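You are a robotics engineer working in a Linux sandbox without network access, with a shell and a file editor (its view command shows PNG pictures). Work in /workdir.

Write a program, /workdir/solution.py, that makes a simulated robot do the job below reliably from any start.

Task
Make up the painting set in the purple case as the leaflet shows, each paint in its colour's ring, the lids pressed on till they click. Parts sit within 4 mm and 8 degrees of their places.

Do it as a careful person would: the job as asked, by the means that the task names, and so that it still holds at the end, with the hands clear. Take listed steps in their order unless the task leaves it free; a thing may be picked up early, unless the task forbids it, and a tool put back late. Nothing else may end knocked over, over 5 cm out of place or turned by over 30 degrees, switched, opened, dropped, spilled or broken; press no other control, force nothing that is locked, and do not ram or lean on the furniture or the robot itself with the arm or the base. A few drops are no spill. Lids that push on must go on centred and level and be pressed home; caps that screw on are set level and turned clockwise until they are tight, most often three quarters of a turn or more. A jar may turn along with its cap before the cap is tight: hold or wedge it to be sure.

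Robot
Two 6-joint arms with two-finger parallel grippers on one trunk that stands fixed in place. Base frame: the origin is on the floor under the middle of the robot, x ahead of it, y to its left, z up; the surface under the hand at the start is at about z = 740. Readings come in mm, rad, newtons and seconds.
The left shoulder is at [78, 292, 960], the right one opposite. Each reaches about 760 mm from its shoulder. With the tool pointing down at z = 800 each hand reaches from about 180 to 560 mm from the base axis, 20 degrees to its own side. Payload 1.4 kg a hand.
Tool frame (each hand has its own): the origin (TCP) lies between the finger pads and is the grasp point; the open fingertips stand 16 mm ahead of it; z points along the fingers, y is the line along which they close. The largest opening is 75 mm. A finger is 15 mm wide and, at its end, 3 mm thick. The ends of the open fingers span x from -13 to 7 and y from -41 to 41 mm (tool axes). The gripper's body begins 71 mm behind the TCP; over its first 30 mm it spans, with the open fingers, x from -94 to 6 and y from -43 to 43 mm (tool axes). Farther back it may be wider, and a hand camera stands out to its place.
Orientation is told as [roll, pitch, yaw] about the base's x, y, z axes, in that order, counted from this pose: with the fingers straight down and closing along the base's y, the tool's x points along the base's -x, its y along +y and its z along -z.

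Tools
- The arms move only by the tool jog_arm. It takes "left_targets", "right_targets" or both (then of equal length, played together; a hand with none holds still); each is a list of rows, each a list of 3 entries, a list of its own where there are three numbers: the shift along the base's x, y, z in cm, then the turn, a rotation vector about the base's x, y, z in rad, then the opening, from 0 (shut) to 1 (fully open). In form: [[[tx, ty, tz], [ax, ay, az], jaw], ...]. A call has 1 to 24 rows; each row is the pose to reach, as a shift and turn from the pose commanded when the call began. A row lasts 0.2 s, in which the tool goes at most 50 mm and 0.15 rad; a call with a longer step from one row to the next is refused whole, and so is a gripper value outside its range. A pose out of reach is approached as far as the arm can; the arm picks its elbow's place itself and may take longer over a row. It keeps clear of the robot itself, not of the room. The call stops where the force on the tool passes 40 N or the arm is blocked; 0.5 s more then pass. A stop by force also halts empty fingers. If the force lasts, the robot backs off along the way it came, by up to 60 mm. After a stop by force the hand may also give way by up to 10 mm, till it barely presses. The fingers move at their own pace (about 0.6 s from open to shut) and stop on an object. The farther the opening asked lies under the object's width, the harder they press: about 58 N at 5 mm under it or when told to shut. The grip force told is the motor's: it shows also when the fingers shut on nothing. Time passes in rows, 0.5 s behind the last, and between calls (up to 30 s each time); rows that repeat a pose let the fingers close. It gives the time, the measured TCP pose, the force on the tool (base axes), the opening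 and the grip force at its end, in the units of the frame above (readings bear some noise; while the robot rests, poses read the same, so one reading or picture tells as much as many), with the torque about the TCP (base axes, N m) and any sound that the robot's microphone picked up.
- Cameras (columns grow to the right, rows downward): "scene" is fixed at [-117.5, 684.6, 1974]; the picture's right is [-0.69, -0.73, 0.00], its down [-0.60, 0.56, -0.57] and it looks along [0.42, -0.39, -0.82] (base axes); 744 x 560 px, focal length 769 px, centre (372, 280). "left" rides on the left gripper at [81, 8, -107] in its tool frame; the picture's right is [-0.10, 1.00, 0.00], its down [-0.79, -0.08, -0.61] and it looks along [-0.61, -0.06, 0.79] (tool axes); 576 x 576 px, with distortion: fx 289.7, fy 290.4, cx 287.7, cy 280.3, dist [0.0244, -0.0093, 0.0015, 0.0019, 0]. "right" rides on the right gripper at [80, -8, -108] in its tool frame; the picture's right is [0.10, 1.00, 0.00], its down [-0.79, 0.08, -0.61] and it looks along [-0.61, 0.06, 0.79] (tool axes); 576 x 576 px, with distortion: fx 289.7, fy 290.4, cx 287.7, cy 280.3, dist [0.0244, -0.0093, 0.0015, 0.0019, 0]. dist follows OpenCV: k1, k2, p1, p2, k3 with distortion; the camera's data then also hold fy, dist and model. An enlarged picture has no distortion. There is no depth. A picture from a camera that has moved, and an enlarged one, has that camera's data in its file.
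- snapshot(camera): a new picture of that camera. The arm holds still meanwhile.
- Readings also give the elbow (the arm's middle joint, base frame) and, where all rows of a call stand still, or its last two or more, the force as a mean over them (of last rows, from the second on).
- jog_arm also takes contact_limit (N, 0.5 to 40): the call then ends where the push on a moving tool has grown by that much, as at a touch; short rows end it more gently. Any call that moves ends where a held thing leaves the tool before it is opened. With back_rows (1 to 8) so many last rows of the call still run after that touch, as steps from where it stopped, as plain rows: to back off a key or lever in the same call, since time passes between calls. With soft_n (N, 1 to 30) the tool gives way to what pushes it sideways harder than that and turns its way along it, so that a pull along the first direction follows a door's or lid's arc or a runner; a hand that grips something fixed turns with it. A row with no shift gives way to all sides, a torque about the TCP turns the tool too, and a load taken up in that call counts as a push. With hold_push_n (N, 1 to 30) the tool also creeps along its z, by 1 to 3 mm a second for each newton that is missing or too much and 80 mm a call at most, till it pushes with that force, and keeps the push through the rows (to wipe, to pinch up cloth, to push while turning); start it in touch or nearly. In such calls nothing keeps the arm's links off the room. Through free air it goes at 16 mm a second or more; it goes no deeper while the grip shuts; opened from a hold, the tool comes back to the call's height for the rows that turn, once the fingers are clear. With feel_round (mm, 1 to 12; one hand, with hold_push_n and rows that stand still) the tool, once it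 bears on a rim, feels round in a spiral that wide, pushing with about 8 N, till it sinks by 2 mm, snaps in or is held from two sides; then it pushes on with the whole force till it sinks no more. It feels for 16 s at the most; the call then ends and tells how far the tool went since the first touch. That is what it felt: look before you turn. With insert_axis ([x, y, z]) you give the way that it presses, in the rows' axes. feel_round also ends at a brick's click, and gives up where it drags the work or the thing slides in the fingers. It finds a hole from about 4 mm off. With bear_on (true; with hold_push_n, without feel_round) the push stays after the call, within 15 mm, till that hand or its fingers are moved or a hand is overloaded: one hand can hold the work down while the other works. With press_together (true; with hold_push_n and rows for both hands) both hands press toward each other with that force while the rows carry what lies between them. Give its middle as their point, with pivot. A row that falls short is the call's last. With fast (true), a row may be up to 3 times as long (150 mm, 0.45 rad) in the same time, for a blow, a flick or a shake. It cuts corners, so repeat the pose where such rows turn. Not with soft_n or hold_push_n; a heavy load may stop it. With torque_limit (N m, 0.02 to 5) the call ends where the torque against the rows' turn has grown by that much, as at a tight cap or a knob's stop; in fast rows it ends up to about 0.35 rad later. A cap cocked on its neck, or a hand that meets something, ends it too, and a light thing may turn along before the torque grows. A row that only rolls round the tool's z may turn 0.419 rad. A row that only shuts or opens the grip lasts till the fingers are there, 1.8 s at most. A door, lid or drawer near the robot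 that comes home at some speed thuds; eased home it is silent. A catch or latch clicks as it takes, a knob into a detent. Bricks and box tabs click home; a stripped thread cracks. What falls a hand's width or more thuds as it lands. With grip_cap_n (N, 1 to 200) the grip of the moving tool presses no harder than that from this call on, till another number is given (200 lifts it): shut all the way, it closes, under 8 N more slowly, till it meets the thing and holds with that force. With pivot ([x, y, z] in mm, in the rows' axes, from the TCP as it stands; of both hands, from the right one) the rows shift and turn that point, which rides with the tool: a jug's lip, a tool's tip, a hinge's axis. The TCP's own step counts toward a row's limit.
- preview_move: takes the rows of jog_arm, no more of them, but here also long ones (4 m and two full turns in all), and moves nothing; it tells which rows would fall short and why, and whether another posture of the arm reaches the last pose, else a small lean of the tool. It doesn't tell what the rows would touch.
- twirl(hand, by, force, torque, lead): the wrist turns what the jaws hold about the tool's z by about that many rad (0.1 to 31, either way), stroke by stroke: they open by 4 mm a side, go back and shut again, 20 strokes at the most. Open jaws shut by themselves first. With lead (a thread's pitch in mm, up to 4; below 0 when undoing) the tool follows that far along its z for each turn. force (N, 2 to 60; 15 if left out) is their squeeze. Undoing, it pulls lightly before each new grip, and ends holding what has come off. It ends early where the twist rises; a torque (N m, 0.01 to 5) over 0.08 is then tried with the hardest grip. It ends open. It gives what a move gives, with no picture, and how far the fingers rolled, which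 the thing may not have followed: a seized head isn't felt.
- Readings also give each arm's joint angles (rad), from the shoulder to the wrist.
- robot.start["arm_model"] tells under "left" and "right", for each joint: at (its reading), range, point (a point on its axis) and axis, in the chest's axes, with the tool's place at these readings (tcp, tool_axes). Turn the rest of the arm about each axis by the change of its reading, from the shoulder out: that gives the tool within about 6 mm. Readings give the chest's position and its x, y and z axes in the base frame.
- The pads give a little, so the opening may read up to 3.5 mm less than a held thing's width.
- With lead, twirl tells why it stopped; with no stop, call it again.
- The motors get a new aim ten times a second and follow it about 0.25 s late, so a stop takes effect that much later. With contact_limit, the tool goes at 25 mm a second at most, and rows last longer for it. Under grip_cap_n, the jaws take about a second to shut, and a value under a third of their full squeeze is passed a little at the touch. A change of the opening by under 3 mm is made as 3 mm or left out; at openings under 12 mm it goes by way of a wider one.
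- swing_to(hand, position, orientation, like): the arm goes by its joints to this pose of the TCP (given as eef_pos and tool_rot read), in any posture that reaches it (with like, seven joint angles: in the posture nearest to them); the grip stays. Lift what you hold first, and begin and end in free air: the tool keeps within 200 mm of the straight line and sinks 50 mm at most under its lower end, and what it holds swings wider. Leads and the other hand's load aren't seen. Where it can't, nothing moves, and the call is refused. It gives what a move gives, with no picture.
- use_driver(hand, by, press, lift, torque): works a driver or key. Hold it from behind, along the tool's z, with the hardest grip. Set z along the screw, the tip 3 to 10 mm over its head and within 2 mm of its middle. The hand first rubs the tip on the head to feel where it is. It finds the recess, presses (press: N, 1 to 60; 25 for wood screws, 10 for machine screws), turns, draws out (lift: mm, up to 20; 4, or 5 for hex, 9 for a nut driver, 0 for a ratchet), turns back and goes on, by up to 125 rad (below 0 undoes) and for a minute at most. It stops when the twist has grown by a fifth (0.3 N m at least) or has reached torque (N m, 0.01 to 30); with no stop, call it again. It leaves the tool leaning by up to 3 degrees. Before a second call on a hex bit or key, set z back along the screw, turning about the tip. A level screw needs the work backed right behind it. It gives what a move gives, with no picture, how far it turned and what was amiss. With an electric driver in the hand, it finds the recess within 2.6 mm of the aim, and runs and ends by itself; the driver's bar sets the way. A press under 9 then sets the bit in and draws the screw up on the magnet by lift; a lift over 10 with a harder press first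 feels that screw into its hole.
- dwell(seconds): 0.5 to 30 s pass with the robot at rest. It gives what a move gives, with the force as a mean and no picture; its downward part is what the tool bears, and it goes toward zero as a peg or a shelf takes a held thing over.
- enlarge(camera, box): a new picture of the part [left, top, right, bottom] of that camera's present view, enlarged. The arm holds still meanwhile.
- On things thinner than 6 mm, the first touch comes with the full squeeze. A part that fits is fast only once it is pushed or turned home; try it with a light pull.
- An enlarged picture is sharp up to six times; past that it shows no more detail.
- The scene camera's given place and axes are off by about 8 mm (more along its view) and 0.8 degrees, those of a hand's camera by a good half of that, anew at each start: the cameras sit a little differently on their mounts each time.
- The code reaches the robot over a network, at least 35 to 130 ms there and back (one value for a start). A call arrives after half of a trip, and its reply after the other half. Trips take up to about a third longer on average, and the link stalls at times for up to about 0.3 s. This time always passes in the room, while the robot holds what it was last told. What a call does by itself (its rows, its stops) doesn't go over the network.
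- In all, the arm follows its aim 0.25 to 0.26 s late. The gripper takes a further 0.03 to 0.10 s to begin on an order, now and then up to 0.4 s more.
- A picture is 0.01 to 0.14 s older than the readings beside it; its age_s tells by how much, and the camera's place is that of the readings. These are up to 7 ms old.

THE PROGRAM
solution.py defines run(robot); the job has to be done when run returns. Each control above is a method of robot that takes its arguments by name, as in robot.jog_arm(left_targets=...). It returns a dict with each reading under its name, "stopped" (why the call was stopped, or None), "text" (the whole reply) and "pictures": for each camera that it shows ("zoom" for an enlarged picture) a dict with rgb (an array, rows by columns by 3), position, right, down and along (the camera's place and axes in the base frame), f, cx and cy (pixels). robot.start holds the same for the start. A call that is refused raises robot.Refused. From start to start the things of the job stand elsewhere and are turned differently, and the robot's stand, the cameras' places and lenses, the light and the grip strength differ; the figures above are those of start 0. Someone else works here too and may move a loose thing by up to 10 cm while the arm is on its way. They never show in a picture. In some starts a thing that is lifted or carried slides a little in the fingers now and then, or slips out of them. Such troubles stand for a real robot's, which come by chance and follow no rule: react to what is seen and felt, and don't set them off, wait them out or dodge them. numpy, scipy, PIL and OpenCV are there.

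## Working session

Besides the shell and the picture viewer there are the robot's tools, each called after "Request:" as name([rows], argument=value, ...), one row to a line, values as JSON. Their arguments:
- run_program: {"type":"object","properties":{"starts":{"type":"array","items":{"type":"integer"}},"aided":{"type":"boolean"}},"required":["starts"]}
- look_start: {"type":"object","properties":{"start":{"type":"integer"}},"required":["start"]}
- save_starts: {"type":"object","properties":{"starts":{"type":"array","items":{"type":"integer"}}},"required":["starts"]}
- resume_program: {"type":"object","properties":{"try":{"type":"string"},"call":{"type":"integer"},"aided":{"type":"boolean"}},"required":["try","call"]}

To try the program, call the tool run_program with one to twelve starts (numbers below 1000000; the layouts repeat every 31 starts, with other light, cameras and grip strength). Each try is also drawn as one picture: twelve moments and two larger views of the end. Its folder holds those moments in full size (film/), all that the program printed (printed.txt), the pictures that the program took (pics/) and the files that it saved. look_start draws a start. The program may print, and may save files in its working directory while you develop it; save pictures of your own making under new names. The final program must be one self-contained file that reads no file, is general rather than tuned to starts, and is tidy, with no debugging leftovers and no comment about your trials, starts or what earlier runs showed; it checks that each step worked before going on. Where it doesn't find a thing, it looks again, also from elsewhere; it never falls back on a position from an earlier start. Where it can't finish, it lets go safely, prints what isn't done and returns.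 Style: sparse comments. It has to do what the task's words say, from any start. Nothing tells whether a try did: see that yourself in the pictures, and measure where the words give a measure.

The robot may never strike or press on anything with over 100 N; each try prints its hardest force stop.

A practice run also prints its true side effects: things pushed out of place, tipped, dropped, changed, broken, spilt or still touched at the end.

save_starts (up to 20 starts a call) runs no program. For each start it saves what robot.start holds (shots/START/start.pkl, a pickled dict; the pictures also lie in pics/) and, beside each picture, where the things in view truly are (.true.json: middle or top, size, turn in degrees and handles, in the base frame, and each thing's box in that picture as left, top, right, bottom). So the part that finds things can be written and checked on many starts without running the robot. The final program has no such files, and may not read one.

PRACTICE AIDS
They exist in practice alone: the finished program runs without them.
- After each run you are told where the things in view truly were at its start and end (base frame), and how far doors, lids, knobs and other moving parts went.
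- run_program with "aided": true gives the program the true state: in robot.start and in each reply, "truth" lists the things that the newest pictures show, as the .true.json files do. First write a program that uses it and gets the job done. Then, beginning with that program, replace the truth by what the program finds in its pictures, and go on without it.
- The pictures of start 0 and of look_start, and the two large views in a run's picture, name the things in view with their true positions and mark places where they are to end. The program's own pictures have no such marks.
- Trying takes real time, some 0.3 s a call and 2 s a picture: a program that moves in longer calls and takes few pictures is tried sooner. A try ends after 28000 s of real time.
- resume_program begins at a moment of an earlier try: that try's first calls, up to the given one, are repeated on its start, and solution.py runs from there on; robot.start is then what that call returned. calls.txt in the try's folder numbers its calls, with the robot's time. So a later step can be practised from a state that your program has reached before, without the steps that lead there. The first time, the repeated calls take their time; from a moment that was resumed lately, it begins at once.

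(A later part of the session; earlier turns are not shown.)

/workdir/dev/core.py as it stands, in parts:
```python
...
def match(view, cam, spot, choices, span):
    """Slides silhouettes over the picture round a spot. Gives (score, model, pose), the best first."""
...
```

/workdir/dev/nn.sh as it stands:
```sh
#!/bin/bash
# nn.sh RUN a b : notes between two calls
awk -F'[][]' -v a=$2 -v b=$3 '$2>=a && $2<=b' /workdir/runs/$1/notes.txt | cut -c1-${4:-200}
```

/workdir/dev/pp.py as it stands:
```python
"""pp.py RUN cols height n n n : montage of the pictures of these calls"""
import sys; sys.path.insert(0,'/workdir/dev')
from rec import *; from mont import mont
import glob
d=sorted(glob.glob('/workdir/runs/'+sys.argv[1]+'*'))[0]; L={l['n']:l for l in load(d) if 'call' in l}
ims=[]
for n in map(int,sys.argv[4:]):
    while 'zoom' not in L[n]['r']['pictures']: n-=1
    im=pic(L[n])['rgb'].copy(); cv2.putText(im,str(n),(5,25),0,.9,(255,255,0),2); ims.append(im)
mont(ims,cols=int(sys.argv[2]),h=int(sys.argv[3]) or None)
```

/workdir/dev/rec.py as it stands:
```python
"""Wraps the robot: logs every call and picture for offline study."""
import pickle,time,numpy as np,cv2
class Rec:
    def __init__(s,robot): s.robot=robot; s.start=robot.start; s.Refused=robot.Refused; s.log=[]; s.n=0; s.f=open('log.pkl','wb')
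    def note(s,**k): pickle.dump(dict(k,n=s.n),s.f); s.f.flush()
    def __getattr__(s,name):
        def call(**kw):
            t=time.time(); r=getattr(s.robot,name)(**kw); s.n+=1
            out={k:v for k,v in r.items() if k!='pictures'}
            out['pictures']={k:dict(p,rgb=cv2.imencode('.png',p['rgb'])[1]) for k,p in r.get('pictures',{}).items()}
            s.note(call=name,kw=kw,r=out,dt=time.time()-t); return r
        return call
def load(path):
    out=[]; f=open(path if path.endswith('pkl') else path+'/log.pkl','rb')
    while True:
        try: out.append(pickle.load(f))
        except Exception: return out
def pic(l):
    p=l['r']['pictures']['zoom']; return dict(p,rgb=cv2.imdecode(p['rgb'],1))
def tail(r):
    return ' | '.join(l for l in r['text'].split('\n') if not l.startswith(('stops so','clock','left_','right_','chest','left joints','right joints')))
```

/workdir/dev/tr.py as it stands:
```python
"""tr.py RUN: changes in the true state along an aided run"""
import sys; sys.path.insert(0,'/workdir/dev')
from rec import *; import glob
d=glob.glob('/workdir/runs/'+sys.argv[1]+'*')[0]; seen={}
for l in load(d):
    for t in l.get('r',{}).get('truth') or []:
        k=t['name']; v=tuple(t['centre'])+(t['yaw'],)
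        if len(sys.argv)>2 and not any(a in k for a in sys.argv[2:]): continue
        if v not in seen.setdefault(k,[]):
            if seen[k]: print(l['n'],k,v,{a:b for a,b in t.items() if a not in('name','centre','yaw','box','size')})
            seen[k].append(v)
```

```bash
cd /workdir/dev && python3 pp.py 024_start10 3 480 448 449 435 && cat ../src/30_case.py; ./nn.sh 024_start10 803 926 150 | grep -E "PLAN|EDGE|case|SETB|PRESS" | head -70
```

```text
# The case in its own frame: x along the row of rings, y toward it, z from the table.
FLOOR, FOAM, RING, RIM = 8.0, 16.0, 16.3, 17.6
FIGURES = {"star": (-68, 3), "butterfly": (0, 3), "daisy": (68, 3),
           "frog": (-68, -61), "heart": (0, -61), "paw": (68, -61)}
PAINTS = {"red": (-112, 68), "yellow": (-56, 68), "green": (0, 68), "blue": (56, 68), "pink": (112, 68)}
SLOTS = {"slot 1": (-128, -28), "slot 2": (128, -28)}
COLOURS = {"red": (205, 50, 45), "yellow": (225, 185, 40), "green": (60, 155, 75), "blue": (60, 125, 195),
           "pink": (235, 130, 155), "wood": (170, 130, 75), "foam": (100, 55, 125), "handle": (210, 65, 85), "white": (200, 200, 200)}
TINT = {k: chroma(np.log(np.add(c, 10.0))) for k, c in COLOURS.items()}


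def slot_outline():
    a = np.linspace(0, np.pi / 2, 5)
    quarter = np.r_[np.c_[15 + 6 * np.cos(a), 11 + 6 * np.sin(a)], [[5.75, 17], [5.75, 63.7]]]
    half = np.r_[quarter, quarter[::-1] * [-1, 1]]
    return np.r_[half, -half]


class CaseModel:
    GRID = 0.25

    def __init__(self):
        self.holes = {k: outline(POCKETS[k]) + c for k, c in FIGURES.items()}
        self.holes.update({k: slot_outline() + c for k, c in SLOTS.items()})
        self.holes.update({k: circle(15.7) + c for k, c in PAINTS.items()})
        cut = np.zeros((int(216 / self.GRID), int(328 / self.GRID)), np.uint8)
        for P in self.holes.values():
            cv2.fillPoly(cut, [np.round(self.cell(P) * 16).astype(np.int32)], 1, shift=4)
        self.inside = cv2.distanceTransform(cut, cv2.DIST_L2, 5) * self.GRID
        self.lips = {k: (resample(P, 2.5), outward(resample(P, 2.5))) for k, P in self.holes.items()}

    def cell(self, P):
        return (P[..., :2] + [164, 108]) / self.GRID - 0.5

    def depth_in_hole(self, P):
        return sample(self.inside, self.cell(P).reshape(-1, P.shape[-2], 2)).reshape(P.shape[:-1])

    def purple(self, P, eye):
        """Whether the foam is what shows at the points P of its top, seen from eye."""
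        below = P + (P - eye) * (FOAM - FLOOR) / (eye[2] - FOAM)
        ok = (abs(P[..., :2]) < [154, 98]).all(-1)
        ok &= (self.depth_in_hole(P) == 0) | (self.depth_in_hole(below) == 0)
        for c in PAINTS.values():
            ok &= abs(norm(P[..., :2] - c) - 19) > 3
        return ok

    def edges(self, eye, filled):
        """The foam's borders that show from eye: points, directions into the foam, colours beyond."""
        parts = [(lifted(circle(22, 40) + c, RING), circle(1, 40), k) for k, c in PAINTS.items()]
        for axis, half, length in ((0, 154, 98), (1, 98, 154)):
            for sign in (-1, 1):
                P = np.zeros((length // 2, 2))
                P[:, axis], P[:, 1 - axis] = sign * half, np.linspace(4 - length, length - 4, len(P))
                N = np.zeros_like(P)
                N[:, axis] = -sign
                parts.append((lifted(P, RIM if eye[axis] * sign > half else FOAM), N, "wood"))
        for name, (P, N) in self.lips.items():
            if name in filled or name in PAINTS:
                continue
            far = ((P - eye[:2]) * N).sum(1) > 0
            z = np.where(far, FLOOR, FOAM)
            other = lifted(P, z) + (lifted(P, z) - eye) * ((FOAM + FLOOR - 2 * z) / (z - eye[2]))[:, None]
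            ok = self.depth_in_hole(other - lifted(N, 0)) > 1
            parts.append((lifted(P, z)[ok], N[ok], "wood"))
        return (np.concatenate([p[0] for p in parts]), lifted(np.concatenate([p[1] for p in parts]), 0),
                np.concatenate([np.tile(TINT[p[2]], (len(p[0]), 1)) for p in parts]))


CASE = CaseModel()


def align_case_roughly(view, cam, prior):
    """Brings the camera's pose in the case's frame near by matching blurred maps of purple."""
    seen = np.clip((purpleness(view.log) - 0.12) / 0.16, 0, 1).astype(np.float32)
    first = cam
    X, Y = np.meshgrid(np.arange(-210, 211, 3.0), np.arange(-156, 157, 3.0))
    P = np.stack([X, Y, np.full_like(X, FOAM)], -1)
    for blur in (7, 7, 7, 4, 4, 4, 4, 2.5, 2.5, 2.5, 1.5, 1.5):
        u = view.project(cam, P)
        ok = view.shows(u).astype(np.float32)
        if ok.sum() < 300:
            break
        cover = cv2.GaussianBlur(ok, (0, 0), blur) + 1e-3
        have, want = [cv2.GaussianBlur(m * ok, (0, 0), blur) / cover
                      for m in (sample(seen, u), CASE.purple(P, cam[:3, 3]).astype(np.float32))]
        gy, gx = np.gradient((have + want) / 2, 3.0)
        use = (ok > 0) & (cover > 0.5)
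        d = P[use] - cam[:3, 3]
        g = np.c_[gx[use], gy[use], -(gx[use] * d[:, 0] + gy[use] * d[:, 1]) / d[:, 2]]
        x = robust_step(np.c_[g, np.cross(d, g)], (have - want)[use], prior * blur ** 2,
                        between(cam, first), 0.2)[0]
        cam = nudged(cam, x)
    return cam


def align_case(view, cam, prior, filled=(), reaches=(9, 6, 4, 3), start=None):
    """Fits the camera's pose in the case's frame to the foam's borders.

    Gives the pose, its information matrix, and the count and share of the border points that agree."""
    first, H, good, share = cam, np.zeros((6, 6)), 0, 0.0
    cam = cam if start is None else start
    for reach in reaches:
        P, N, beyond = CASE.edges(cam[:3, 3], filled)
        u, n = view.normals(cam, P, np.cross(UP, N), N)
        shown = view.shows(u) & view.shows(u + 3 * n) & view.shows(u - 3 * n)
        if shown.sum() < 20:
            return cam, H, 0, 0.0
        P, u, n, beyond = P[shown], u[shown], n[shown], beyond[shown]
        change = unit(TINT["foam"] - beyond)
        offset, strength, before, behind = scan(view, u, n, reach, lambda c: (c * change[:, None]).sum(2))
        ok = (strength > 0.1) & (purpleness(behind) > 0.08)
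        ok &= (unit(chroma(before)) * unit(beyond)).sum(1) > 0.3
        if ok.sum() < 20:
            return cam, H, 0, 0.0
        g = view.slopes(cam, P[ok], n[ok])
        x, H, r = robust_step(-np.c_[g, np.cross(P[ok] - cam[:3, 3], g)], offset[ok], prior,
                              between(cam, first), max(0.6, reach / 5))
        cam = nudged(cam, x)
        good = int((abs(r) < 1).sum())
        share = good / shown.sum()
    return cam, H / 4, good, share


def find_case(view, cam):
    """Searches the whole table; gives the case's pose or None."""
    logs, shown, P = view.plan_view(cam, TABLE + FOAM, (0, -700), (1000, 700), 5.0)
    seen = np.where(shown, np.where(purpleness(logs) > 0.2, 1, -1), 0).astype(np.float32)
    grid = vec(*np.meshgrid(np.arange(-210, 211, 5.0), np.arange(-210, 211, 5.0)), FOAM)
    guesses = []
    for yaw in np.arange(0, 360, 6) * DEG:
        Q = grid @ rz(yaw)
        template = np.where(CASE.purple(Q, np.array([0, 0, 1e6])), 1, -0.3 * (abs(Q[..., :2]) < [180, 124]).all(-1))
        score = cv2.filter2D(seen, -1, template.astype(np.float32), borderType=cv2.BORDER_CONSTANT)
        guesses.append((score.max(), *P.reshape(-1, 3)[score.argmax(), :2], yaw))
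    best, most = None, 0
    for _, x, y, yaw in sorted(guesses, reverse=True)[:2]:
        for case in (flat(x, y, yaw), flat(x, y, yaw + np.pi)):
            eye = align_case_roughly(view, inv(case) @ cam, stiffness(40, 3))
            eye, _, good, share = align_case(view, eye, stiffness(15, 1), reaches=(4, 3, 2))
            if good > max(most, 100) and share > 0.35:
                middle = view.ground(cam, view.project(eye, np.array([[0, 0, FOAM], [100, 0, FOAM]])), TABLE + FOAM)
                best, most = flat(*middle[0, :2], np.arctan2(*(middle[1] - middle[0])[1::-1])), good
    return best
[803] case scene 319 0.86 1.23
[803] SETBACK red it does not go home
[812] case scene 324 0.87 1.00
[812] PLAN lid [345.3 -51.6] right 0.00 pink 5.00
[816] PLAN lid [345.2 -53.2] right 0.00 pink 4.00
[824] case right 159 0.95 0.89
[825] EDGE lid off [1.1 0.5 1.3] [-0.2  0.3  0.3] miss [0.4 0.6 0.8] u [-0.8  0.6] end [ 1.5 -1.5 -7.8] [-0.6  0.1  0. ]
[825] PRESS 22
[828] case right 165 0.93 0.68
[828] PLAN lid [ 486.1 -294.1] right 27.00 blue 4.47
[832] PLAN lid [ 486.1 -292.9] right 27.00 blue 4.47
[839] case right 121 0.77 1.78
[840] EDGE lid off [-0.7  0.6  3.3] [-0.6 -0.6  0.1] miss [ 0.8 -0.1  1.4] u [-1.   0.1] end [ 1.5 -1.3 -7.6] [-0.2 -0.6 -0.3]
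[840] PRESS 22
[843] case right 241 0.89 1.04
[843] PLAN lid [ 424.1 -132.5] right 34.00 green 5.18
[846] PLAN lid [ 423.6 -133.5] right 34.00 green 5.18
[853] case right 150 0.85 0.42
[854] EDGE lid off [-0.1  1.8  0.7] [ 0.1  0.2 -0.2] miss [-0.4  0.7  0.5] u [-1.  -0.3] end [ 1.4 -1.2 -7.4] [-0.  -0.7 -0.5]
[854] PRESS 22
[857] case right 193 0.87 1.39
[857] PLAN lid [ 635.3 -103. ] right 45.00 yellow 7.61
[860] PLAN lid [ 632.2 -103.6] right 45.00 yellow 7.61
[869] case right 102 0.86 1.24
[870] EDGE lid off [-0.2  1.6  1.7] [0.5 0.  0.1] miss [0.2 0.1 0.6] u [-0.9 -0.4] end [ 3.4  2.2 -1.6] [ 0.3 -1.3 -0.2]
[873] case right 105 0.85 1.04
[874] EDGE lid off [-0.1  1.5  0.8] [0.3 0.  0. ] miss [-0.   0.5  0.1] u [-0.9 -0.4] end [ 2.1  3.5 -2.2] [ 0.3 -1.2 -0.1]
[877] case right 109 0.87 1.08
[878] EDGE lid off [1.3 1.7 3.2] [ 0.5 -0.3 -0.1] miss [0.5 0.8 1.9] u [-0.9 -0.4] end [ 1.4 -0.3 -1.3] [-0.1 -0.6 -0.1]
[881] case right 106 0.86 0.88
[882] EDGE lid off [ 0.4  0.7 -0.6] [ 2.2 -2.8 -0.2] miss [-0.3 -0.2 -0.8] u [-0.9 -0.4] end [ 4.1  2.7 -2.2] [ 0.1 -0.9 -0.1]
[885] case right 106 0.88 0.86
[886] EDGE lid off [0.9 1.5 1.6] [ 0.4 -0.1  0.1] miss [0.2 0.4 0.8] u [-0.9 -0.4] end [ 2.5  2.3 -0.9] [ 0.3 -0.9 -0.2]
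[889] case right 107 0.88 0.76
[890] EDGE lid off [0.7 1.1 2.4] [-0.1  0.6 -0.2] miss [0.7 0.6 1.2] u [-0.9 -0.4] end [6.8 2.2 0.3] [ 0.7 -1.5 -0.1]
[890] SETBACK lid it does not go home
[899] case scene 307 0.84 0.65
[903] PLAN lid [ 632.9 -103.7] right 45.00 yellow 10.08
[906] PLAN lid [ 634.4 -103.2] right 45.00 yellow 10.08
[913] case right 106 0.85 0.84
[914] EDGE lid off [1.2 0.6 0.1] [0.2 0.  0.1] miss [ 0.8  0.3 -0.4] u [-0.9 -0.4] end [ 3.1  2.2 -2. ] [ 0.1 -1.1 -0.1]
[917] case right 106 0.87 0.71
[918] EDGE lid off [0.1 0.8 1. ] [0.2 0.2 0.1] miss [-0.4  1.1  0.1] u [-0.9 -0.4] end [ 0.6  1.2 -6.7] [-0.1 -0.5 -0.1]
[918] PRESS 22
[921] case right 135 0.81 1.25
[923] case right 332 0.97 0.53
```

View /tmp/m.png

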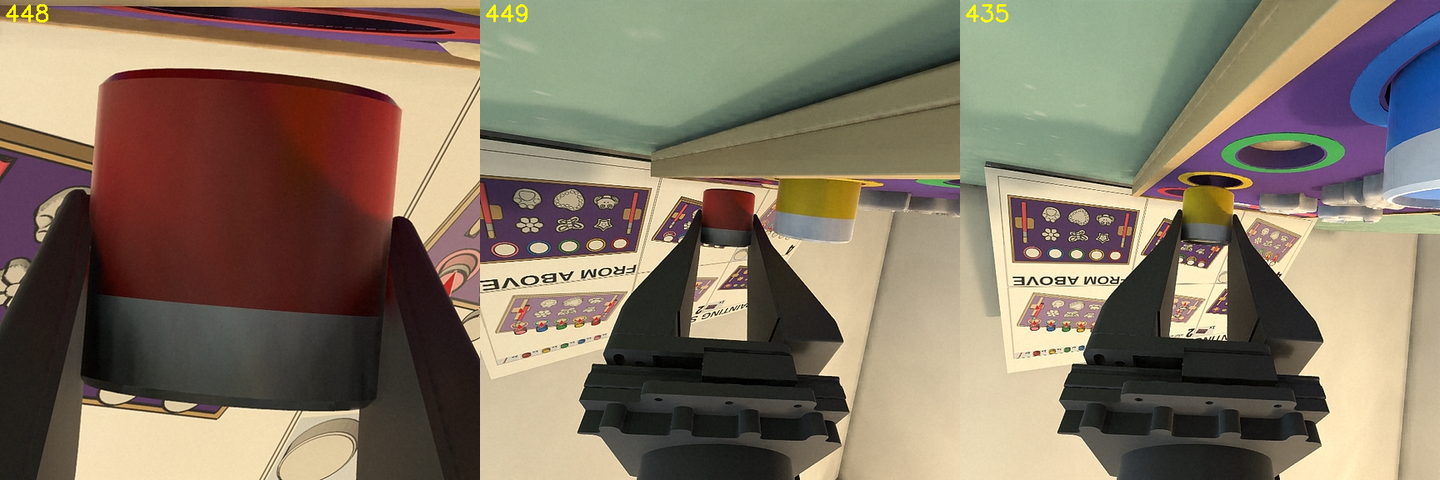

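```bash
cd /workdir/dev && ./nn.sh 024_start10 862 890 170 | grep -vE "sides"; cat st.py; python3 pp.py 024_start10 3 480 868 872 876 880 884 916
```

```text
[862] confirm lid [ 0.8 -0.9 -0.3] [ 0.2 -0.4  0. ] 0.88 0.88 1.00
[862] around [2.2 0.2 1.8] 0.16 [0.  0.  0.1] miss [1.3 1.  2.1] [-0.  -0.5 -0.2]
[864] confirm lid [ 0.  -0.3  0.3] [ 0.2 -0.4  0. ] 0.92 0.88 1.00
[864] around [ 0.6  0.  -0.3] 0.03 [-0.1 -0.   0.1] miss [ 0.6  0.3 -0.6] [1.1 0.3 1.5]
[865] gripped 34.40 34.96 21.30
[866] in hand [-0.1  0.2  1.6] [-0.2 -0.3 -0. ] 1.00 0.95 1
[868] in hand [ 0. -0.  0.] [-0.1 -0.  -0. ] 0.60 0.87 0
[869] case right 102 0.86 1.24
[869] confirm yellow [-0.2  0.7 -0. ] [-0.5 -0.   0. ] 0.82 0.82 0.90
[870] EDGE lid off [-0.2  1.6  1.7] [0.5 0.  0.1] miss [0.2 0.1 0.6] u [-0.9 -0.4] end [ 3.4  2.2 -1.6] [ 0.3 -1.3 -0.2]
[872] in hand [-0. -0. -0.] [0. 0. 0.] 0.53 0.92 0
[873] case right 105 0.85 1.04
[873] confirm yellow [-0.1  0.6 -0.2] [-0.6  0.2  0. ] 0.77 0.80 0.80
[874] EDGE lid off [-0.1  1.5  0.8] [0.3 0.  0. ] miss [-0.   0.5  0.1] u [-0.9 -0.4] end [ 2.1  3.5 -2.2] [ 0.3 -1.2 -0.1]
[876] in hand [-0. -0. -0.] [-0.  0. -0.] 0.65 0.92 0
[877] case right 109 0.87 1.08
[877] confirm yellow [ 0.3  0.3 -0.1] [-0.6  0.1  0. ] 0.78 0.77 0.83
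[878] EDGE lid off [1.3 1.7 3.2] [ 0.5 -0.3 -0.1] miss [0.5 0.8 1.9] u [-0.9 -0.4] end [ 1.4 -0.3 -1.3] [-0.1 -0.6 -0.1]
[880] in hand [-0.6 -0.3  0. ] [-1.9  3.   0. ] 0.61 0.89 6
[881] case right 106 0.86 0.88
[881] confirm yellow [-0.8 -0.3 -0.1] [-0.6  0.2  0. ] 0.76 0.83 0.71
[882] EDGE lid off [ 0.4  0.7 -0.6] [ 2.2 -2.8 -0.2] miss [-0.3 -0.2 -0.8] u [-0.9 -0.4] end [ 4.1  2.7 -2.2] [ 0.1 -0.9 -0.1]
[884] in hand [-0.4 -0.2  0. ] [0.  0.1 0. ] 0.54 0.96 2
[885] case right 106 0.88 0.86
[885] confirm yellow [-0.   0.5 -0. ] [-0.6  0.2  0. ] 0.62 0.78 0.90
[886] EDGE lid off [0.9 1.5 1.6] [ 0.4 -0.1  0.1] miss [0.2 0.4 0.8] u [-0.9 -0.4] end [ 2.5  2.3 -0.9] [ 0.3 -0.9 -0.2]
[888] in hand [ 0.3  0.2 -0. ] [ 0.4 -0.5  0. ] 0.51 0.97 0
[889] case right 107 0.88 0.76
[889] confirm yellow [ 0.4 -0.1 -0.1] [-0.6  0.2  0. ] 0.60 0.78 0.90
[890] EDGE lid off [0.7 1.1 2.4] [-0.1  0.6 -0.2] miss [0.7 0.6 1.2] u [-0.9 -0.4] end [6.8 2.2 0.3] [ 0.7 -1.5 -0.1]
[890] SETBACK lid it does not go home
"""st.py RUNPREFIX : strokes per insertion"""
import sys,re,glob,collections
out=collections.defaultdict(list)
for d in sorted(glob.glob('/workdir/runs/'+sys.argv[1]+'*')):
    seq=[]
    for l in open(d+'/notes.txt'):
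        m=re.match(r'\[(\d+)\] EDGE (\w+).* end \[(.*?)\]',l)
        if m:
            k=m[2] if m[2] not in('red','yellow','green','blue','pink') else 'pot'
            seq.append((k,float(m[3].split()[2])))
    s=collections.defaultdict(str)
    for k,z in seq: s[k]+='+' if z<-6 else 'o' if z<-3.2 else '.'
    print(d.split('/')[-1].ljust(13),' '.join(f'{k[:4]}:{v}' for k,v in sorted(s.items())))
```

View /tmp/m.png

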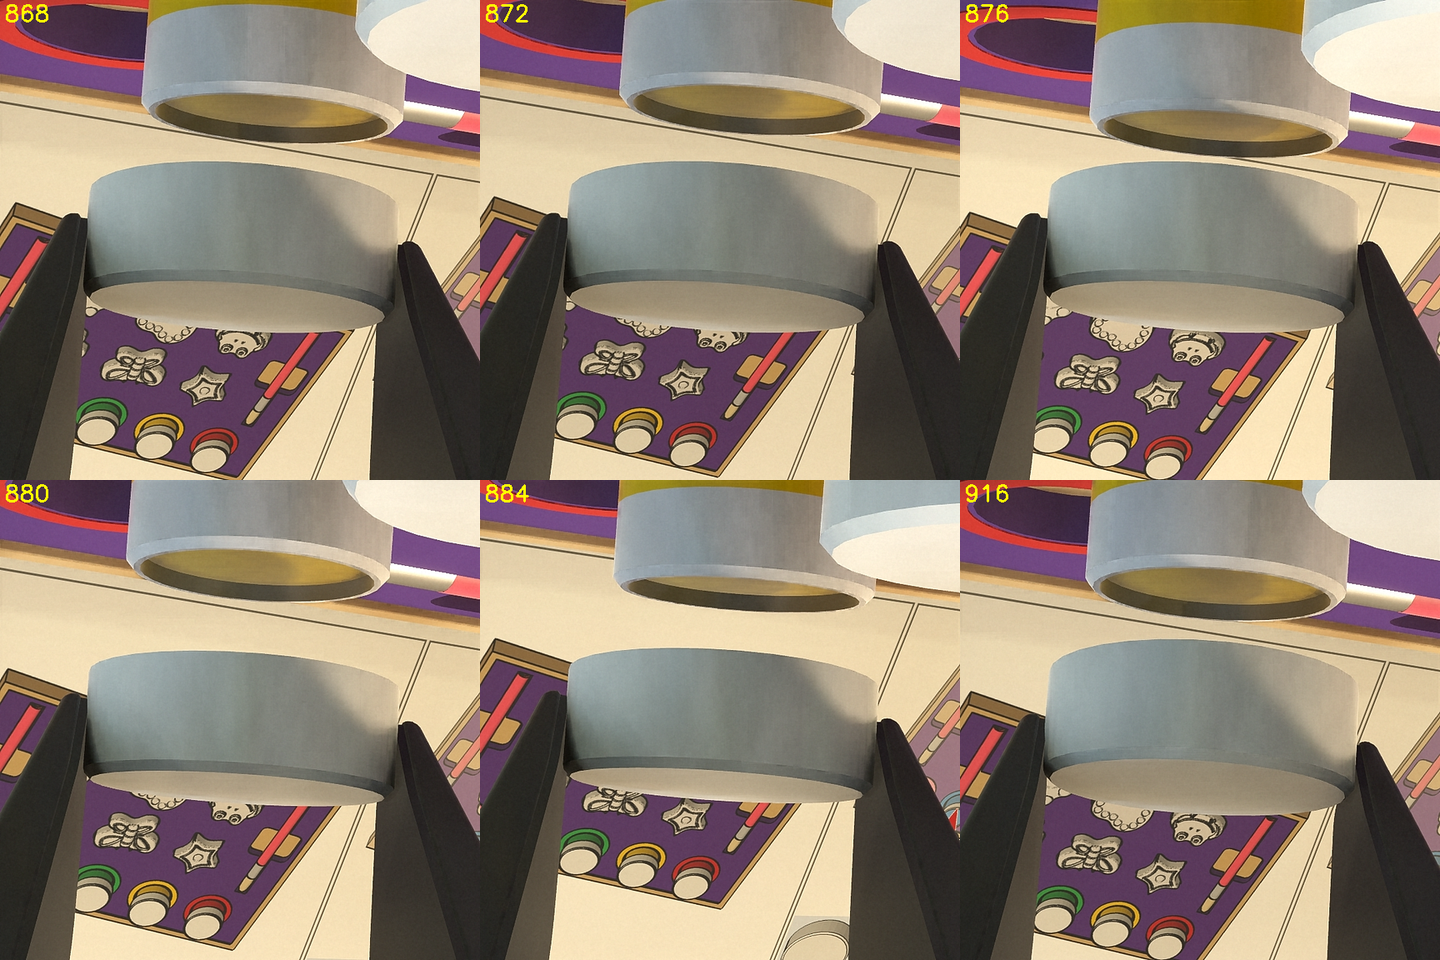

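```bash
cd /workdir/dev && cat > st2.py <<'E'
"""st2.py PREFIX.. : stroke success by kind and tilt"""
import sys,re,glob,collections,numpy as np
np.set_printoptions(suppress=True,precision=1,linewidth=190)
rows=[]
for p in sys.argv[1:]:
  for d in sorted(glob.glob('/workdir/runs/'+p+'*')):
    k=0
    for l in open(d+'/notes.txt'):
        m=re.match(r'\[(\d+)\] PLAN (\w+) \[.*?\] (\w+) ([-\d.]+) (.*) ([\d.]+)',l)
        if m: tilt=float(m[4]); hand=m[3]; k=0; cost=float(m[6])
        m=re.match(r'\[(\d+)\] EDGE (\w+) off \[(.*?)\].*miss \[(.*?)\] u \[(.*?)\] end \[(.*?)\]',l)
        if m:
            kind=m[2] if m[2] in('lid','brush') else 'pot' if m[2] in('red','yellow','green','blue','pink') else 'fig'
            off,miss,u,end=[np.array(m[i].split(),float) for i in (3,4,5,6)]
            v=np.array([-u[1],u[0]]); rows.append((kind,tilt,k,end[2]<-3.2,end[:2]@u,end[:2]@v,end[2],u[0],d.split('/')[-1],int(m[1]),m[2],off,miss,cost)); k+=1
for kind in('fig','brush','pot','lid'):
    for lo,hi in((0,12),(12,30),(30,42),(42,47),(47,53),(53,61)):
        r=[x for x in rows if x[0]==kind and lo<=x[1]<hi]
        if not r: continue
        f=[x for x in r if x[2]==0]; ok=np.array([x[4:7] for x in r if x[3]]).reshape(-1,3)
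        print(kind,lo,hi,'first',sum(x[3] for x in f),'/',len(f),'later',sum(x[3] for x in r if x[2]),'/',len(r)-len(f),'ok end mean',ok.mean(0),'sd',ok.std(0))
for x in rows:
    if not x[3] and len(sys.argv)<3: print(x[8][4:],x[9],x[10],x[1],x[2],'ux',x[7],'end u,v,z',np.array(x[4:7]),'off',x[11],'miss',x[12])
E
python3 st2.py 024 2>/dev/null
```

```text
fig 0 12 first 22 / 24 later 2 / 7 ok end mean [ 0.3 -0.3 -5.8] sd [0.8 0.8 1.1]
fig 12 30 first 19 / 20 later 0 / 0 ok end mean [ 0.3 -0.  -7. ] sd [0.8 0.6 1. ]
fig 30 42 first 12 / 14 later 0 / 10 ok end mean [-0.4  0.3 -6.2] sd [0.9 0.6 1.3]
fig 42 47 first 5 / 7 later 2 / 2 ok end mean [ 0.2  0.6 -6.5] sd [0.9 1.3 0.9]
fig 47 53 first 5 / 9 later 2 / 10 ok end mean [ 0.1  0.6 -7.1] sd [1.7 1.3 2.2]
fig 53 61 first 0 / 1 later 1 / 1 ok end mean [ 0.5  1.6 -9.2] sd [0. 0. 0.]
brush 0 12 first 12 / 12 later 0 / 0 ok end mean [ 0.6 -0.6 -6.2] sd [0.7 0.5 1. ]
brush 12 30 first 8 / 8 later 0 / 0 ok end mean [-0.3 -1.1 -6.8] sd [1.  0.3 1.2]
brush 30 42 first 3 / 3 later 0 / 0 ok end mean [-1.2 -1.3 -7.7] sd [0.3 0.2 0.9]
pot 0 12 first 8 / 8 later 0 / 0 ok end mean [-0.9 -1.3 -8.4] sd [0.1 0.6 0.5]
pot 12 30 first 21 / 21 later 0 / 0 ok end mean [-0.5  0.3 -8.8] sd [0.7 0.7 0.6]
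pot 30 42 first 17 / 17 later 0 / 0 ok end mean [-1.1  0.6 -8.5] sd [0.9 1.  0.7]
pot 42 47 first 4 / 4 later 0 / 0 ok end mean [-1.   0.5 -7.7] sd [1.1 0.7 0.2]
pot 47 53 first 7 / 8 later 1 / 2 ok end mean [ 0.1  0.6 -7.8] sd [1.9 1.1 1.5]
lid 0 12 first 6 / 8 later 2 / 2 ok end mean [-0.9 -1.1 -7.5] sd [0.8 0.9 0.3]
lid 12 30 first 18 / 23 later 5 / 7 ok end mean [-1.2  0.2 -7.7] sd [0.9 0.9 0.9]
lid 30 42 first 16 / 23 later 7 / 16 ok end mean [-1.1  0.7 -7.6] sd [0.7 0.9 0.8]
lid 42 47 first 2 / 5 later 2 / 7 ok end mean [-1.1  0.6 -7.3] sd [0.4 1.  0.4]
lid 47 53 first 0 / 1 later 1 / 4 ok end mean [ 0.4 -0.3 -7.6] sd [0. 0. 0.]
start0 76 star 52.0 0 ux 0.6 end u,v,z [8.6 5.  0.1] off [ 1.1 -2.   0.4] miss [ 0.6 -0.5  0.9]
start0 80 star 52.0 1 ux 0.6 end u,v,z [9.5 1.4 0.4] off [ 1.3 -1.5  1.2] miss [ 0.8 -0.6  1.6]
start0 84 star 52.0 2 ux -0.6 end u,v,z [-5.   1.2 -1. ] off [-0.1  0.1  2.1] miss [1.  0.  1.8]
start0 116 frog 45.0 0 ux -1.0 end u,v,z [-7.6  1.4 -1.1] off [ 4.3 -0.2  1. ] miss [ 1.4 -0.6  1.7]
start0 309 lid 27.0 0 ux -0.9 end u,v,z [-2.6 -0.1 -1.5] off [1.  2.1 1.9] miss [ 0.8 -0.1  1.5]
start0 376 lid 27.0 0 ux -0.9 end u,v,z [-4.8 -1.6 -2.2] off [ 0.  -0.3  1.6] miss [ 0.9 -0.5  1.5]
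start0 380 lid 27.0 1 ux -0.9 end u,v,z [-1.4  0.9 -0.9] off [ 0.7 -0.4  1.6] miss [ 0.9 -0.7  1.5]
start0 384 lid 27.0 2 ux -0.9 end u,v,z [-2.6  0.2 -1.5] off [ 0.4 -0.7 -0. ] miss [ 0.5 -0.7  0.4]
start10 74 star 52.0 0 ux 0.5 end u,v,z [ 7.3 10.7  9.1] off [ 2.6 -2.2  2.5] miss [ 1.  -0.4  1.8]
start10 87 star 52.0 1 ux -0.5 end u,v,z [-4.1  1.5 -0.1] off [ 1.5 -3.2  2.9] miss [ 1.3 -1.1  2. ]
start10 226 star 40.0 0 ux -0.8 end u,v,z [-6.7 -2.3  1.8] off [-0.7 -0.1  1.8] miss [ 0.8 -0.4  1.5]
start10 230 star 40.0 1 ux -0.8 end u,v,z [-0.3  3.5 -0.4] off [ 0.8 -2.7  1.8] miss [ 1.  -0.6  1.6]
start10 234 star 40.0 2 ux -0.8 end u,v,z [-5.  -2.1  2. ] off [ 3.5 -2.2 -0.1] miss [ 0.6 -0.4  0.2]
start10 238 star 40.0 3 ux -0.8 end u,v,z [-5.5 -1.6  1.9] off [ 0.2 -1.2  2.6] miss [ 1.2 -0.8  2.1]
start10 242 star 40.0 4 ux -0.8 end u,v,z [-6.   1.8  2. ] off [ 1.4 -0.3  2.2] miss [ 0.9 -0.4  1.7]
start10 246 star 40.0 5 ux -0.8 end u,v,z [-8.3 -0.9  1.6] off [-3.3  1.6  1.9] miss [ 0.6 -0.5  1.3]
start10 375 star 45.0 0 ux 0.9 end u,v,z [7.5 2.9 3.9] off [ 0.1 -0.2  3.9] miss [1.3 0.1 2.5]
start10 870 lid 45.0 0 ux -0.9 end u,v,z [-3.9 -0.6 -1.6] off [-0.2  1.6  1.7] miss [0.2 0.1 0.6]
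start10 874 lid 45.0 1 ux -0.9 end u,v,z [-3.3 -2.3 -2.2] off [-0.1  1.5  0.8] miss [-0.   0.5  0.1]
start10 878 lid 45.0 2 ux -0.9 end u,v,z [-1.1  0.8 -1.3] off [1.3 1.7 3.2] miss [0.5 0.8 1.9]
start10 882 lid 45.0 3 ux -0.9 end u,v,z [-4.8 -0.8 -2.2] off [ 0.4  0.7 -0.6] miss [-0.3 -0.2 -0.8]
start10 886 lid 45.0 4 ux -0.9 end u,v,z [-3.2 -1.1 -0.9] off [0.9 1.5 1.6] miss [0.2 0.4 0.8]
start10 890 lid 45.0 5 ux -0.9 end u,v,z [-7.   0.7  0.3] off [0.7 1.1 2.4] miss [0.7 0.6 1.2]
start10 914 lid 45.0 0 ux -0.9 end u,v,z [-3.7 -0.7 -2. ] off [1.2 0.6 0.1] miss [ 0.8  0.3 -0.4]
start13 286 lid 10.0 0 ux -1.0 end u,v,z [-4.9 -0.  -2.1] off [ 1.5 -0.4  1.3] miss [ 1.2 -0.3  1.3]
start16 53 paw 55.0 0 ux 0.5 end u,v,z [ 7.4 -0.5 -1.7] off [ 2.5 -2.8  4.5] miss [ 1.7 -1.9  3.9]
start16 115 star 0.0 0 ux 0.2 end u,v,z [-2.2  1.4 -1.3] off [ 0.3 -1.5  0.9] miss [ 0.8 -0.5  1.1]
start16 119 star 0.0 1 ux 0.2 end u,v,z [-1.9  1.1 -1.6] off [ 0.7 -2.1  1. ] miss [ 0.5 -0.7  1. ]
start16 276 lid 27.0 0 ux -0.8 end u,v,z [-2.8  0.3 -1.6] off [3.9 2.8 3. ] miss [1.7 0.4 2. ]
start17 317 lid 27.0 0 ux -0.5 end u,v,z [-1.5  0.1 -1.1] off [ 0.7 -2.3  4.4] miss [ 0.3 -0.5  2.3]
start23 112 star 40.0 0 ux -0.1 end u,v,z [-2.5  0.7 -0. ] off [ 0.8 -2.7  2.1] miss [ 0.3 -0.3  1.9]
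start23 116 star 40.0 1 ux -0.1 end u,v,z [-2.8 -0.5 -0.2] off [ 1.7 -1.   2.4] miss [ 0.6 -0.2  2. ]
start23 120 star 40.0 2 ux 0.1 end u,v,z [4.4 4.6 1. ] off [1.9 0.  1.1] miss [0.6 0.  0.9]
start23 124 star 40.0 3 ux 0.1 end u,v,z [-2.8  0.4 -0.4] off [ 2.  -0.4  0.1] miss [ 0.5 -0.5  0.2]
start23 128 star 40.0 4 ux -0.1 end u,v,z [-2.7  4.3 -1.5] off [2.3 1.7 3.8] miss [ 0.8 -0.9  2.4]
start23 132 star 40.0 5 ux -0.1 end u,v,z [-3.7 -0.3 -2. ] off [ 2.7 -0.4  2.1] miss [ 1.2 -0.5  2. ]
start23 346 lid 34.0 0 ux -1.0 end u,v,z [-7.  -1.8  1.2] off [1.8 0.7 5.1] miss [1.2 0.7 3.2]
start26 364 lid 0.0 0 ux -0.2 end u,v,z [ 0.1 -0.9 -0.8] off [ 2.  -0.1  0.4] miss [ 0.4 -0.3  0.2]
start28 193 heart 0.0 0 ux -0.6 end u,v,z [-0.6  0.3 -2.6] off [ 2.2 -2.5  1.4] miss [ 1.5 -0.5  1.9]
start28 197 heart 0.0 1 ux -0.6 end u,v,z [-1.3  0.3 -1.3] off [ 1.7 -1.1  1.5] miss [ 0.8 -0.7  1.9]
start28 204 heart 0.0 2 ux 0.6 end u,v,z [-0.2  1.6 -2.8] off [0.1 1.7 0.7] miss [-0.4  0.6  0.6]
start28 208 heart 0.0 3 ux 0.6 end u,v,z [ 1.7  1.7 -2.8] off [ 0.2 -0.1  1.5] miss [-0.2 -0.7  1.5]
start28 212 heart 0.0 4 ux -0.6 end u,v,z [ 6.2  5.7 -1. ] off [ 2.5 -0.2  1.8] miss [ 0.6 -0.1  1.4]
start4 155 frog 49.0 0 ux 0.2 end u,v,z [ 5.3 -0.9  1.3] off [ 1.1 -4.6  4.2] miss [ 1.  -0.8  1.7]
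start4 209 red 49.0 0 ux 0.1 end u,v,z [ 1.2  4.  -0.9] off [3.3 0.2 5.4] miss [1.4 0.2 2.3]
start4 213 red 49.0 1 ux 0.1 end u,v,z [ 4.9  1.7 -0.7] off [ 2.2 -1.   4.4] miss [ 1.4 -1.   2.3]
start4 369 lid 52.0 0 ux -0.8 end u,v,z [-3.6 -1.  -1.9] off [-1.   2.4  0.7] miss [0.  0.6 0.4]
start4 373 lid 52.0 1 ux -0.8 end u,v,z [-3.6 -0.1 -2.5] off [-0.6  2.7  1.8] miss [0.2 1.3 1.1]
start4 377 lid 52.0 2 ux -0.8 end u,v,z [-2.6 -0.5 -2.6] off [0.2 1.8 2.7] miss [0.2 1.2 1.9]
start4 381 lid 52.0 3 ux -0.8 end u,v,z [-5.2  0.1 -1. ] off [-0.1  1.3  0.3] miss [0.1 0.6 0.2]
start5 98 butterfly 49.0 0 ux 1.0 end u,v,z [ 4.3  1.6 -0.6] off [-1.4  2.3 -0. ] miss [0.7 0.9 1. ]
start5 102 butterfly 49.0 1 ux 0.9 end u,v,z [ 3.   0.6 -0.4] off [4.8 4.5 1.1] miss [0.6 1.1 1.5]
start5 109 butterfly 49.0 2 ux -0.9 end u,v,z [-6.2  0.9  0.3] off [3.  1.6 1.6] miss [0.7 0.4 1.6]
start5 113 butterfly 49.0 3 ux -0.9 end u,v,z [-6.8 -1.3 -0.5] off [2.7 2.6 2.5] miss [0.8 1.6 2.4]
start5 117 butterfly 49.0 4 ux 0.9 end u,v,z [ 3.5 -0.6 -0.5] off [2.3 2.  1.1] miss [0.6 1.3 1.6]
start5 124 butterfly 49.0 5 ux 0.9 end u,v,z [ 4.5 -1.5 -0.3] off [2.7 1.7 2.1] miss [1.  1.1 2. ]
start5 410 lid 40.0 0 ux -0.9 end u,v,z [-2.1  0.4 -1.8] off [1.  1.6 0.5] miss [0.2 0.1 1. ]
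start5 414 lid 40.0 1 ux -0.9 end u,v,z [-1.9  1.5 -1. ] off [1.1 0.9 0.4] miss [0.2 0.4 1.3]
start5 432 lid 27.0 0 ux -0.9 end u,v,z [-5.1 -1.  -1.2] off [1.2 0.4 0.6] miss [0.4 0.  1.3]
start5 450 lid 34.0 0 ux -1.0 end u,v,z [-2.4  1.  -1.1] off [0.6 1.7 2.3] miss [1.1 0.3 1.7]
start5 454 lid 34.0 1 ux -1.0 end u,v,z [-1.7  2.5 -2.4] off [ 0.6 -0.1  0.5] miss [0.3 0.2 0.7]
start5 458 lid 34.0 2 ux -1.0 end u,v,z [-1.4 -0.1 -1.3] off [ 0.3 -0.7 -1.6] miss [-0.   0.  -0.5]
start5 462 lid 34.0 3 ux -1.0 end u,v,z [-6.7 -5.1 -0.8] off [ 2.4 -1.5  0.2] miss [0.4 1.3 1.1]
start5 483 lid 34.0 0 ux -0.3 end u,v,z [-1.4 -0.9 -2.2] off [2.3 0.7 3.9] miss [ 1.1 -0.7  2.6]
start7 65 butterfly 27.0 0 ux -0.8 end u,v,z [-0.3  0.4 -3.2] off [2.2 4.1 2.6] miss [0.7 0.7 2. ]
start7 330 lid 40.0 0 ux -1.0 end u,v,z [-2.2  1.6 -1.6] off [-0.1  0.5  1.4] miss [0.2 0.9 1.7]
start7 348 lid 40.0 0 ux -0.9 end u,v,z [-2.9  0.1 -1.8] off [3.  0.6 1.6] miss [1.1 0.  1.9]
start7 352 lid 40.0 1 ux -0.9 end u,v,z [-2.3 -0.8 -2.3] off [3.6 1.4 2. ] miss [1.3 0.5 2.2]
start7 359 lid 40.0 2 ux -0.9 end u,v,z [-6.9  0.4  1.2] off [0.7 0.2 2.4] miss [0.6 0.2 1.7]
start7 384 lid 40.0 4 ux -0.9 end u,v,z [-9.4 -2.   4.9] off [ -0.5  -4.  -19.2] miss [ -3.3  -2.2 -12.5]
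start7 388 lid 40.0 5 ux 0.9 end u,v,z [ 0.5 -3.8  5.4] off [4.3 0.8 5.3] miss [ 0.9 -0.2  3.8]
start7 414 lid 45.0 0 ux -0.9 end u,v,z [-5.6 -2.2 -0.2] off [-0.   1.6  0. ] miss [-0.2  0.5  0.5]
start7 449 lid 40.0 0 ux -0.8 end u,v,z [-4.1 -1.8 -1.7] off [ 0.2 -1.7  0.9] miss [ 0.2 -0.3  1. ]
start7 453 lid 40.0 1 ux -0.8 end u,v,z [-6.2  1.3 -0.6] off [ 1.1 -1.   3.2] miss [ 0.7 -1.   2.7]
```

```bash
cd /workdir && cat dev/q1.py; cd dev; ./nn.sh 024_start26 130 222 170 | head -30; python3 tr.py 024_start26 brush | head; python3 -c "
import json,glob
for f in glob.glob('/workdir/shots/26/pics/*scene*true.json')+glob.glob('/workdir/shots/26/*scene*true.json'):
    d=json.load(open(f)); print(f); 
    for t in (d if isinstance(d,list) else d.get('things',d)): print(t)
" | cut -c1-200
```

```text
import sys,time; sys.path.insert(0,'dev')
from p1 import *; from common import *
def mk(s):
    st=start(s); rd=lambda h:pose(st[h+'_eef_pos'],Rotation.from_euler('xyz',st[h+'_tool_rot']).as_matrix()@DOWN)
    cal=Calibration({h:inv(rd(h))@given_pose(st['pictures'][h]) for h in SIDE}); TR=truth(s); t=TR[0]; cal.x[40:]=*t['centre'][:2],t['yaw']*DEG
    W=World(cal); v=View(st['pictures']['scene'],'scene'); case=cal.case()
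    eye=align_case_roughly(v,inv(case)@v.given,stiffness(15,1.5)); eye=align_case(v,eye,stiffness(10,1),reaches=(4,3,2))[0]
    W.chart(v,case@eye); W.find_leaflet()
    x0=min(t['centre'][0] for t in TR)-45; W.green[:]=(W.grid[...,0]>x0)&(abs(W.grid[...,1]-60)<640); W.dark[:]=0; W.mat[:]=0; cal.x[[6,23]]=float(__import__('os').environ.get('BX',0)); cal.x[[3,20]]=cal.x[6]/240
    for t in TR[1:]:
        m=MODELS[kind(t['name'])]; yaw=t['yaw']*DEG
        if m.name=='brush': yaw=np.pi+wrap(yaw-np.pi,np.pi)
        p=W.lost(m.name)[0]; p.pose=flat(*t['centre'][:2],yaw,t['foot_top_z'][0])
        if m.name=='brush': W.rests.append(p.pose)
    return W
if __name__=='__main__':
  G={}
  for s in map(int,sys.argv[1:]):
    W=mk(s); P=Planner(W); P.grasps=G; t0=time.time(); out=[]; hand=None
    far=lambda p:-min(norm(p.xy-root(h)[:2]) for h in SIDE)
    for names in (list(FIGURES),['brush'],list(PAINTS),['lid']):
        for p in sorted([p for n in names for p in W.loose(n)],key=far):
            name=p.model.name; txt=name[:4]+':'
            for k in range(5):
                places=[q for q in (SLOTS if name=='brush' else PAINTS if name=='lid' else [name]) if not any(o.place==q and o.model is p.model for o in W.parts)]
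                m=P.plan(p,places,hand)
                if m is None: txt+='FAIL'; break
                hand=m.hand; txt+=f"{hand[0]}{np.arccos(-m.grasp[2,2])/DEG:.0f}"+(f"({m.cost:.0f})" if k==0 else '')
                if m.place: p.place=m.place; break
                D=isinstance(m,Drag); p.pose=pose(39*m.pull)@p.pose if D else m.goal; txt+='D' if D else 't'
            if len(txt)>13 or 'FAIL' in txt: out.append(txt)
    print(s,'L' if W.leaflet is not None else '-',round(time.time()-t0),' '.join(out),flush=True)
[130] confirm star [ 0.5  0.2 -0.9] [0.2 0.4 0.5] 0.85 0.61 1.00
[130] around [ 0.5  1.1 -1.7] 0.66 [-0.2 -0.3  0.4] miss [-0.   0.9 -0.8] [ 1.9 -1.   1. ]
[131] gripped 41.40 42.17 21.80
[132] in hand [0.6 0.5 0. ] [ 0.3 -0.1  0.3] 0.83 0.67 3
[132] sides [ 2.2 -1.9]
[135] in hand [ 0.  0. -0.] [ 0.2 -0.1  0.1] 0.94 0.74 1
[136] case left 284 0.77 1.14
[137] EDGE star off [-0.3 -1.1  2.5] [-0.1  0.2  0. ] miss [0.8 0.3 1.4] u [0.3 0.9] end [-0.2 -1.  -8.1] [-0.4  0.3  0.2]
[139] case left 285 0.79 1.69
[139] seated star [0.1 1.  0. ] [ 0.3 -0.5 -0.1] 0.95 1.00
[139] PLAN brush [220.6 328.6] left 12.00 slot 1 2.18
[142] lying brush [ -1.8 -35.9   2.2] 753.41 0.90 0.91 1.00
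[143] lying brush [ 0.1 -0.5  0.9] 754.33 0.91 0.98 1.00
[143] SETBACK brush there is no way to take it
[150] closer brush [213.  286.8 757.5] 0.92 ('brush', np.float64(0.9537642376927773))
[150] scan right lost []
[150] PLAN brush [255.2 280.5] left 12.00 slot 1 1.18
[156] lying brush [ 6.3  8.8 -6.1] 752.32 0.89 0.92 1.00
[157] lying brush [-0.  -0.2 -0. ] 752.32 0.90 0.93 1.00
[157] PLAN brush [261.5 289. ] left 12.00 slot 1 0.18
[159] lying brush [0.1 0.3 0.1] 752.37 0.87 0.90 1.00
[160] lying brush [0.1 0.1 0.1] 752.47 0.91 0.93 1.00
[160] PLAN brush [261.6 289.4] left 12.00 slot 1 0.18
[162] confirm brush [ 0.3  0.1 -0.4] [ 0.  -0.  -0.2] 0.74 0.65 1.00
[162] around [ 0.2 -1.1 -1.7] 0.72 [-0.3 -0.2 -0.2] miss [-0.1 -1.2 -1.3] [1.1 0.1 0.9]
[163] gripped 8.70 10.00 33.20
[164] in hand [-1.3 -3.7 -3.1] [ 0.9 -0.1 -0.3] 0.71 0.76 1
[164] sides [ 0.8 -0.8]
[167] in hand [-0.6  0.3  1. ] [-0.   1.6  0.1] 0.97 0.90 0
[168] case left 209 0.92 0.50
1 chunky paint brush (261.0, 281.0, 757.0, 173.0) {'tilt': 90, 'foot_top_z': [752.0, 762.0]}
163 chunky paint brush (261.0, 282.0, 757.0, 176.0) {'tilt': 90, 'foot_top_z': [752.0, 762.0]}
165 chunky paint brush (341.0, 60.0, 790.0, 68.0) {'tilt': 86, 'foot_top_z': [780.0, 800.0]}
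166 chunky paint brush (341.0, 56.0, 775.0, 71.0) {'tilt': 86, 'foot_top_z': [764.0, 785.0]}
169 chunky paint brush (341.0, 54.0, 756.0, 78.0) {'tilt': 88, 'foot_top_z': [747.0, 764.0]}
170 chunky paint brush (341.0, 54.0, 753.0, 90.0) {'tilt': 90, 'foot_top_z': [748.0, 758.0]}
249 chunky paint brush (341.0, 54.0, 753.0, -90.0) {'tilt': 90, 'foot_top_z': [748.0, 758.0]}
/workdir/shots/26/pics/000_scene.true.json
{'name': 'painting set case', 'centre': [369.0, -75.0, 749.0], 'size': [320.0, 208.0, 18.0], 'yaw': -90.0, 'tilt': 0, 'foot_top_z': [740.0, 758.0], 'box': [359, 233, 473, 342]}
{'name': 'chunky plaster star', 'centre': [214.0, 33.0, 749.0], 'size': [43.0, 41.0, 18.0], 'yaw': -19.0, 'tilt': 0, 'foot_top_z': [740.0, 758.0]}
{'name': 'chunky plaster butterfly', 'centre': [452.0, 213.0, 752.0], 'size': [53.0, 43.0, 19.0], 'yaw': 29.0, 'tilt': 0, 'foot_top_z': [743.0, 762.0]}
{'name': 'chunky plaster daisy', 'centre': [190.0, 135.0, 749.0], 'size': [43.0, 40.0, 18.0], 'yaw': -163.0, 'tilt': 0, 'foot_top_z': [740.0, 758.0]}
{'name': 'chunky plaster frog', 'centre': [438.0, 396.0, 749.0], 'size': [50.0, 37.0, 18.0], 'yaw': 110.0, 'tilt': 0, 'foot_top_z': [740.0, 758.0]}
{'name': 'chunky plaster heart', 'centre': [553.0, 121.0, 749.0], 'size': [53.0, 54.0, 18.0], 'yaw': 101.0, 'tilt': 0, 'foot_top_z': [740.0, 758.0]}
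{'name': 'chunky plaster paw', 'centre': [269.0, 140.0, 749.0], 'size': [42.0, 47.0, 18.0], 'yaw': 94.0, 'tilt': 0, 'foot_top_z': [740.0, 758.0], 'box': [313, 243, 329, 257]}
{'name': 'red paint pot', 'centre': [332.0, -403.0, 755.0], 'size': [30.0, 30.0, 30.0], 'yaw': 107.0, 'tilt': 0, 'foot_top_z': [740.0, 770.0], 'box': [462, 365, 477, 384]}
{'name': 'yellow paint pot', 'centre': [481.0, -336.0, 755.0], 'size': [30.0, 30.0, 30.0], 'yaw': 88.0, 'tilt': 0, 'foot_top_z': [740.0, 770.0], 'box': [496, 321, 510, 339]}
{'name': 'green paint pot', 'centre': [244.0, -377.0, 755.0], 'size': [30.0, 30.0, 30.0], 'yaw': 150.0, 'tilt': 0, 'foot_top_z': [740.0, 770.0], 'box': [422, 373, 436, 392]}
{'name': 'blue paint pot', 'centre': [493.0, -430.0, 755.0], 'size': [30.0, 30.0, 30.0], 'yaw': 162.0, 'tilt': 0, 'foot_top_z': [740.0, 770.0], 'box': [526, 344, 541, 362]}
{'name': 'pink paint pot', 'centre': [340.0, -312.0, 755.0], 'size': [30.0, 30.0, 30.0], 'yaw': -59.0, 'tilt': 0, 'foot_top_z': [740.0, 770.0], 'box': [440, 338, 454, 356]}
{'name': 'chunky paint brush', 'centre': [218.0, 287.0, 757.0], 'size': [10.0, 10.0, 125.0], 'yaw': 173.0, 'tilt': 90, 'foot_top_z': [752.0, 762.0], 'box': [269, 210, 287, 235]}
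{'name': 'chunky paint brush', 'centre': [261.0, 281.0, 757.0], 'size': [10.0, 10.0, 125.0], 'yaw': 173.0, 'tilt': 90, 'foot_top_z': [752.0, 762.0], 'box': [285, 206, 303, 234]}
{'name': 'paint pot lid', 'centre': [442.0, -550.0, 746.0], 'size': [36.0, 36.0, 12.0], 'yaw': -115.0, 'tilt': 0, 'foot_top_z': [740.0, 752.0], 'box': [543, 394, 561, 410]}
{'name': 'paint pot lid', 'centre': [535.0, -248.0, 746.0], 'size': [36.0, 36.0, 12.0], 'yaw': 34.0, 'tilt': 0, 'foot_top_z': [740.0, 752.0], 'box': [489, 295, 504, 308]}
```

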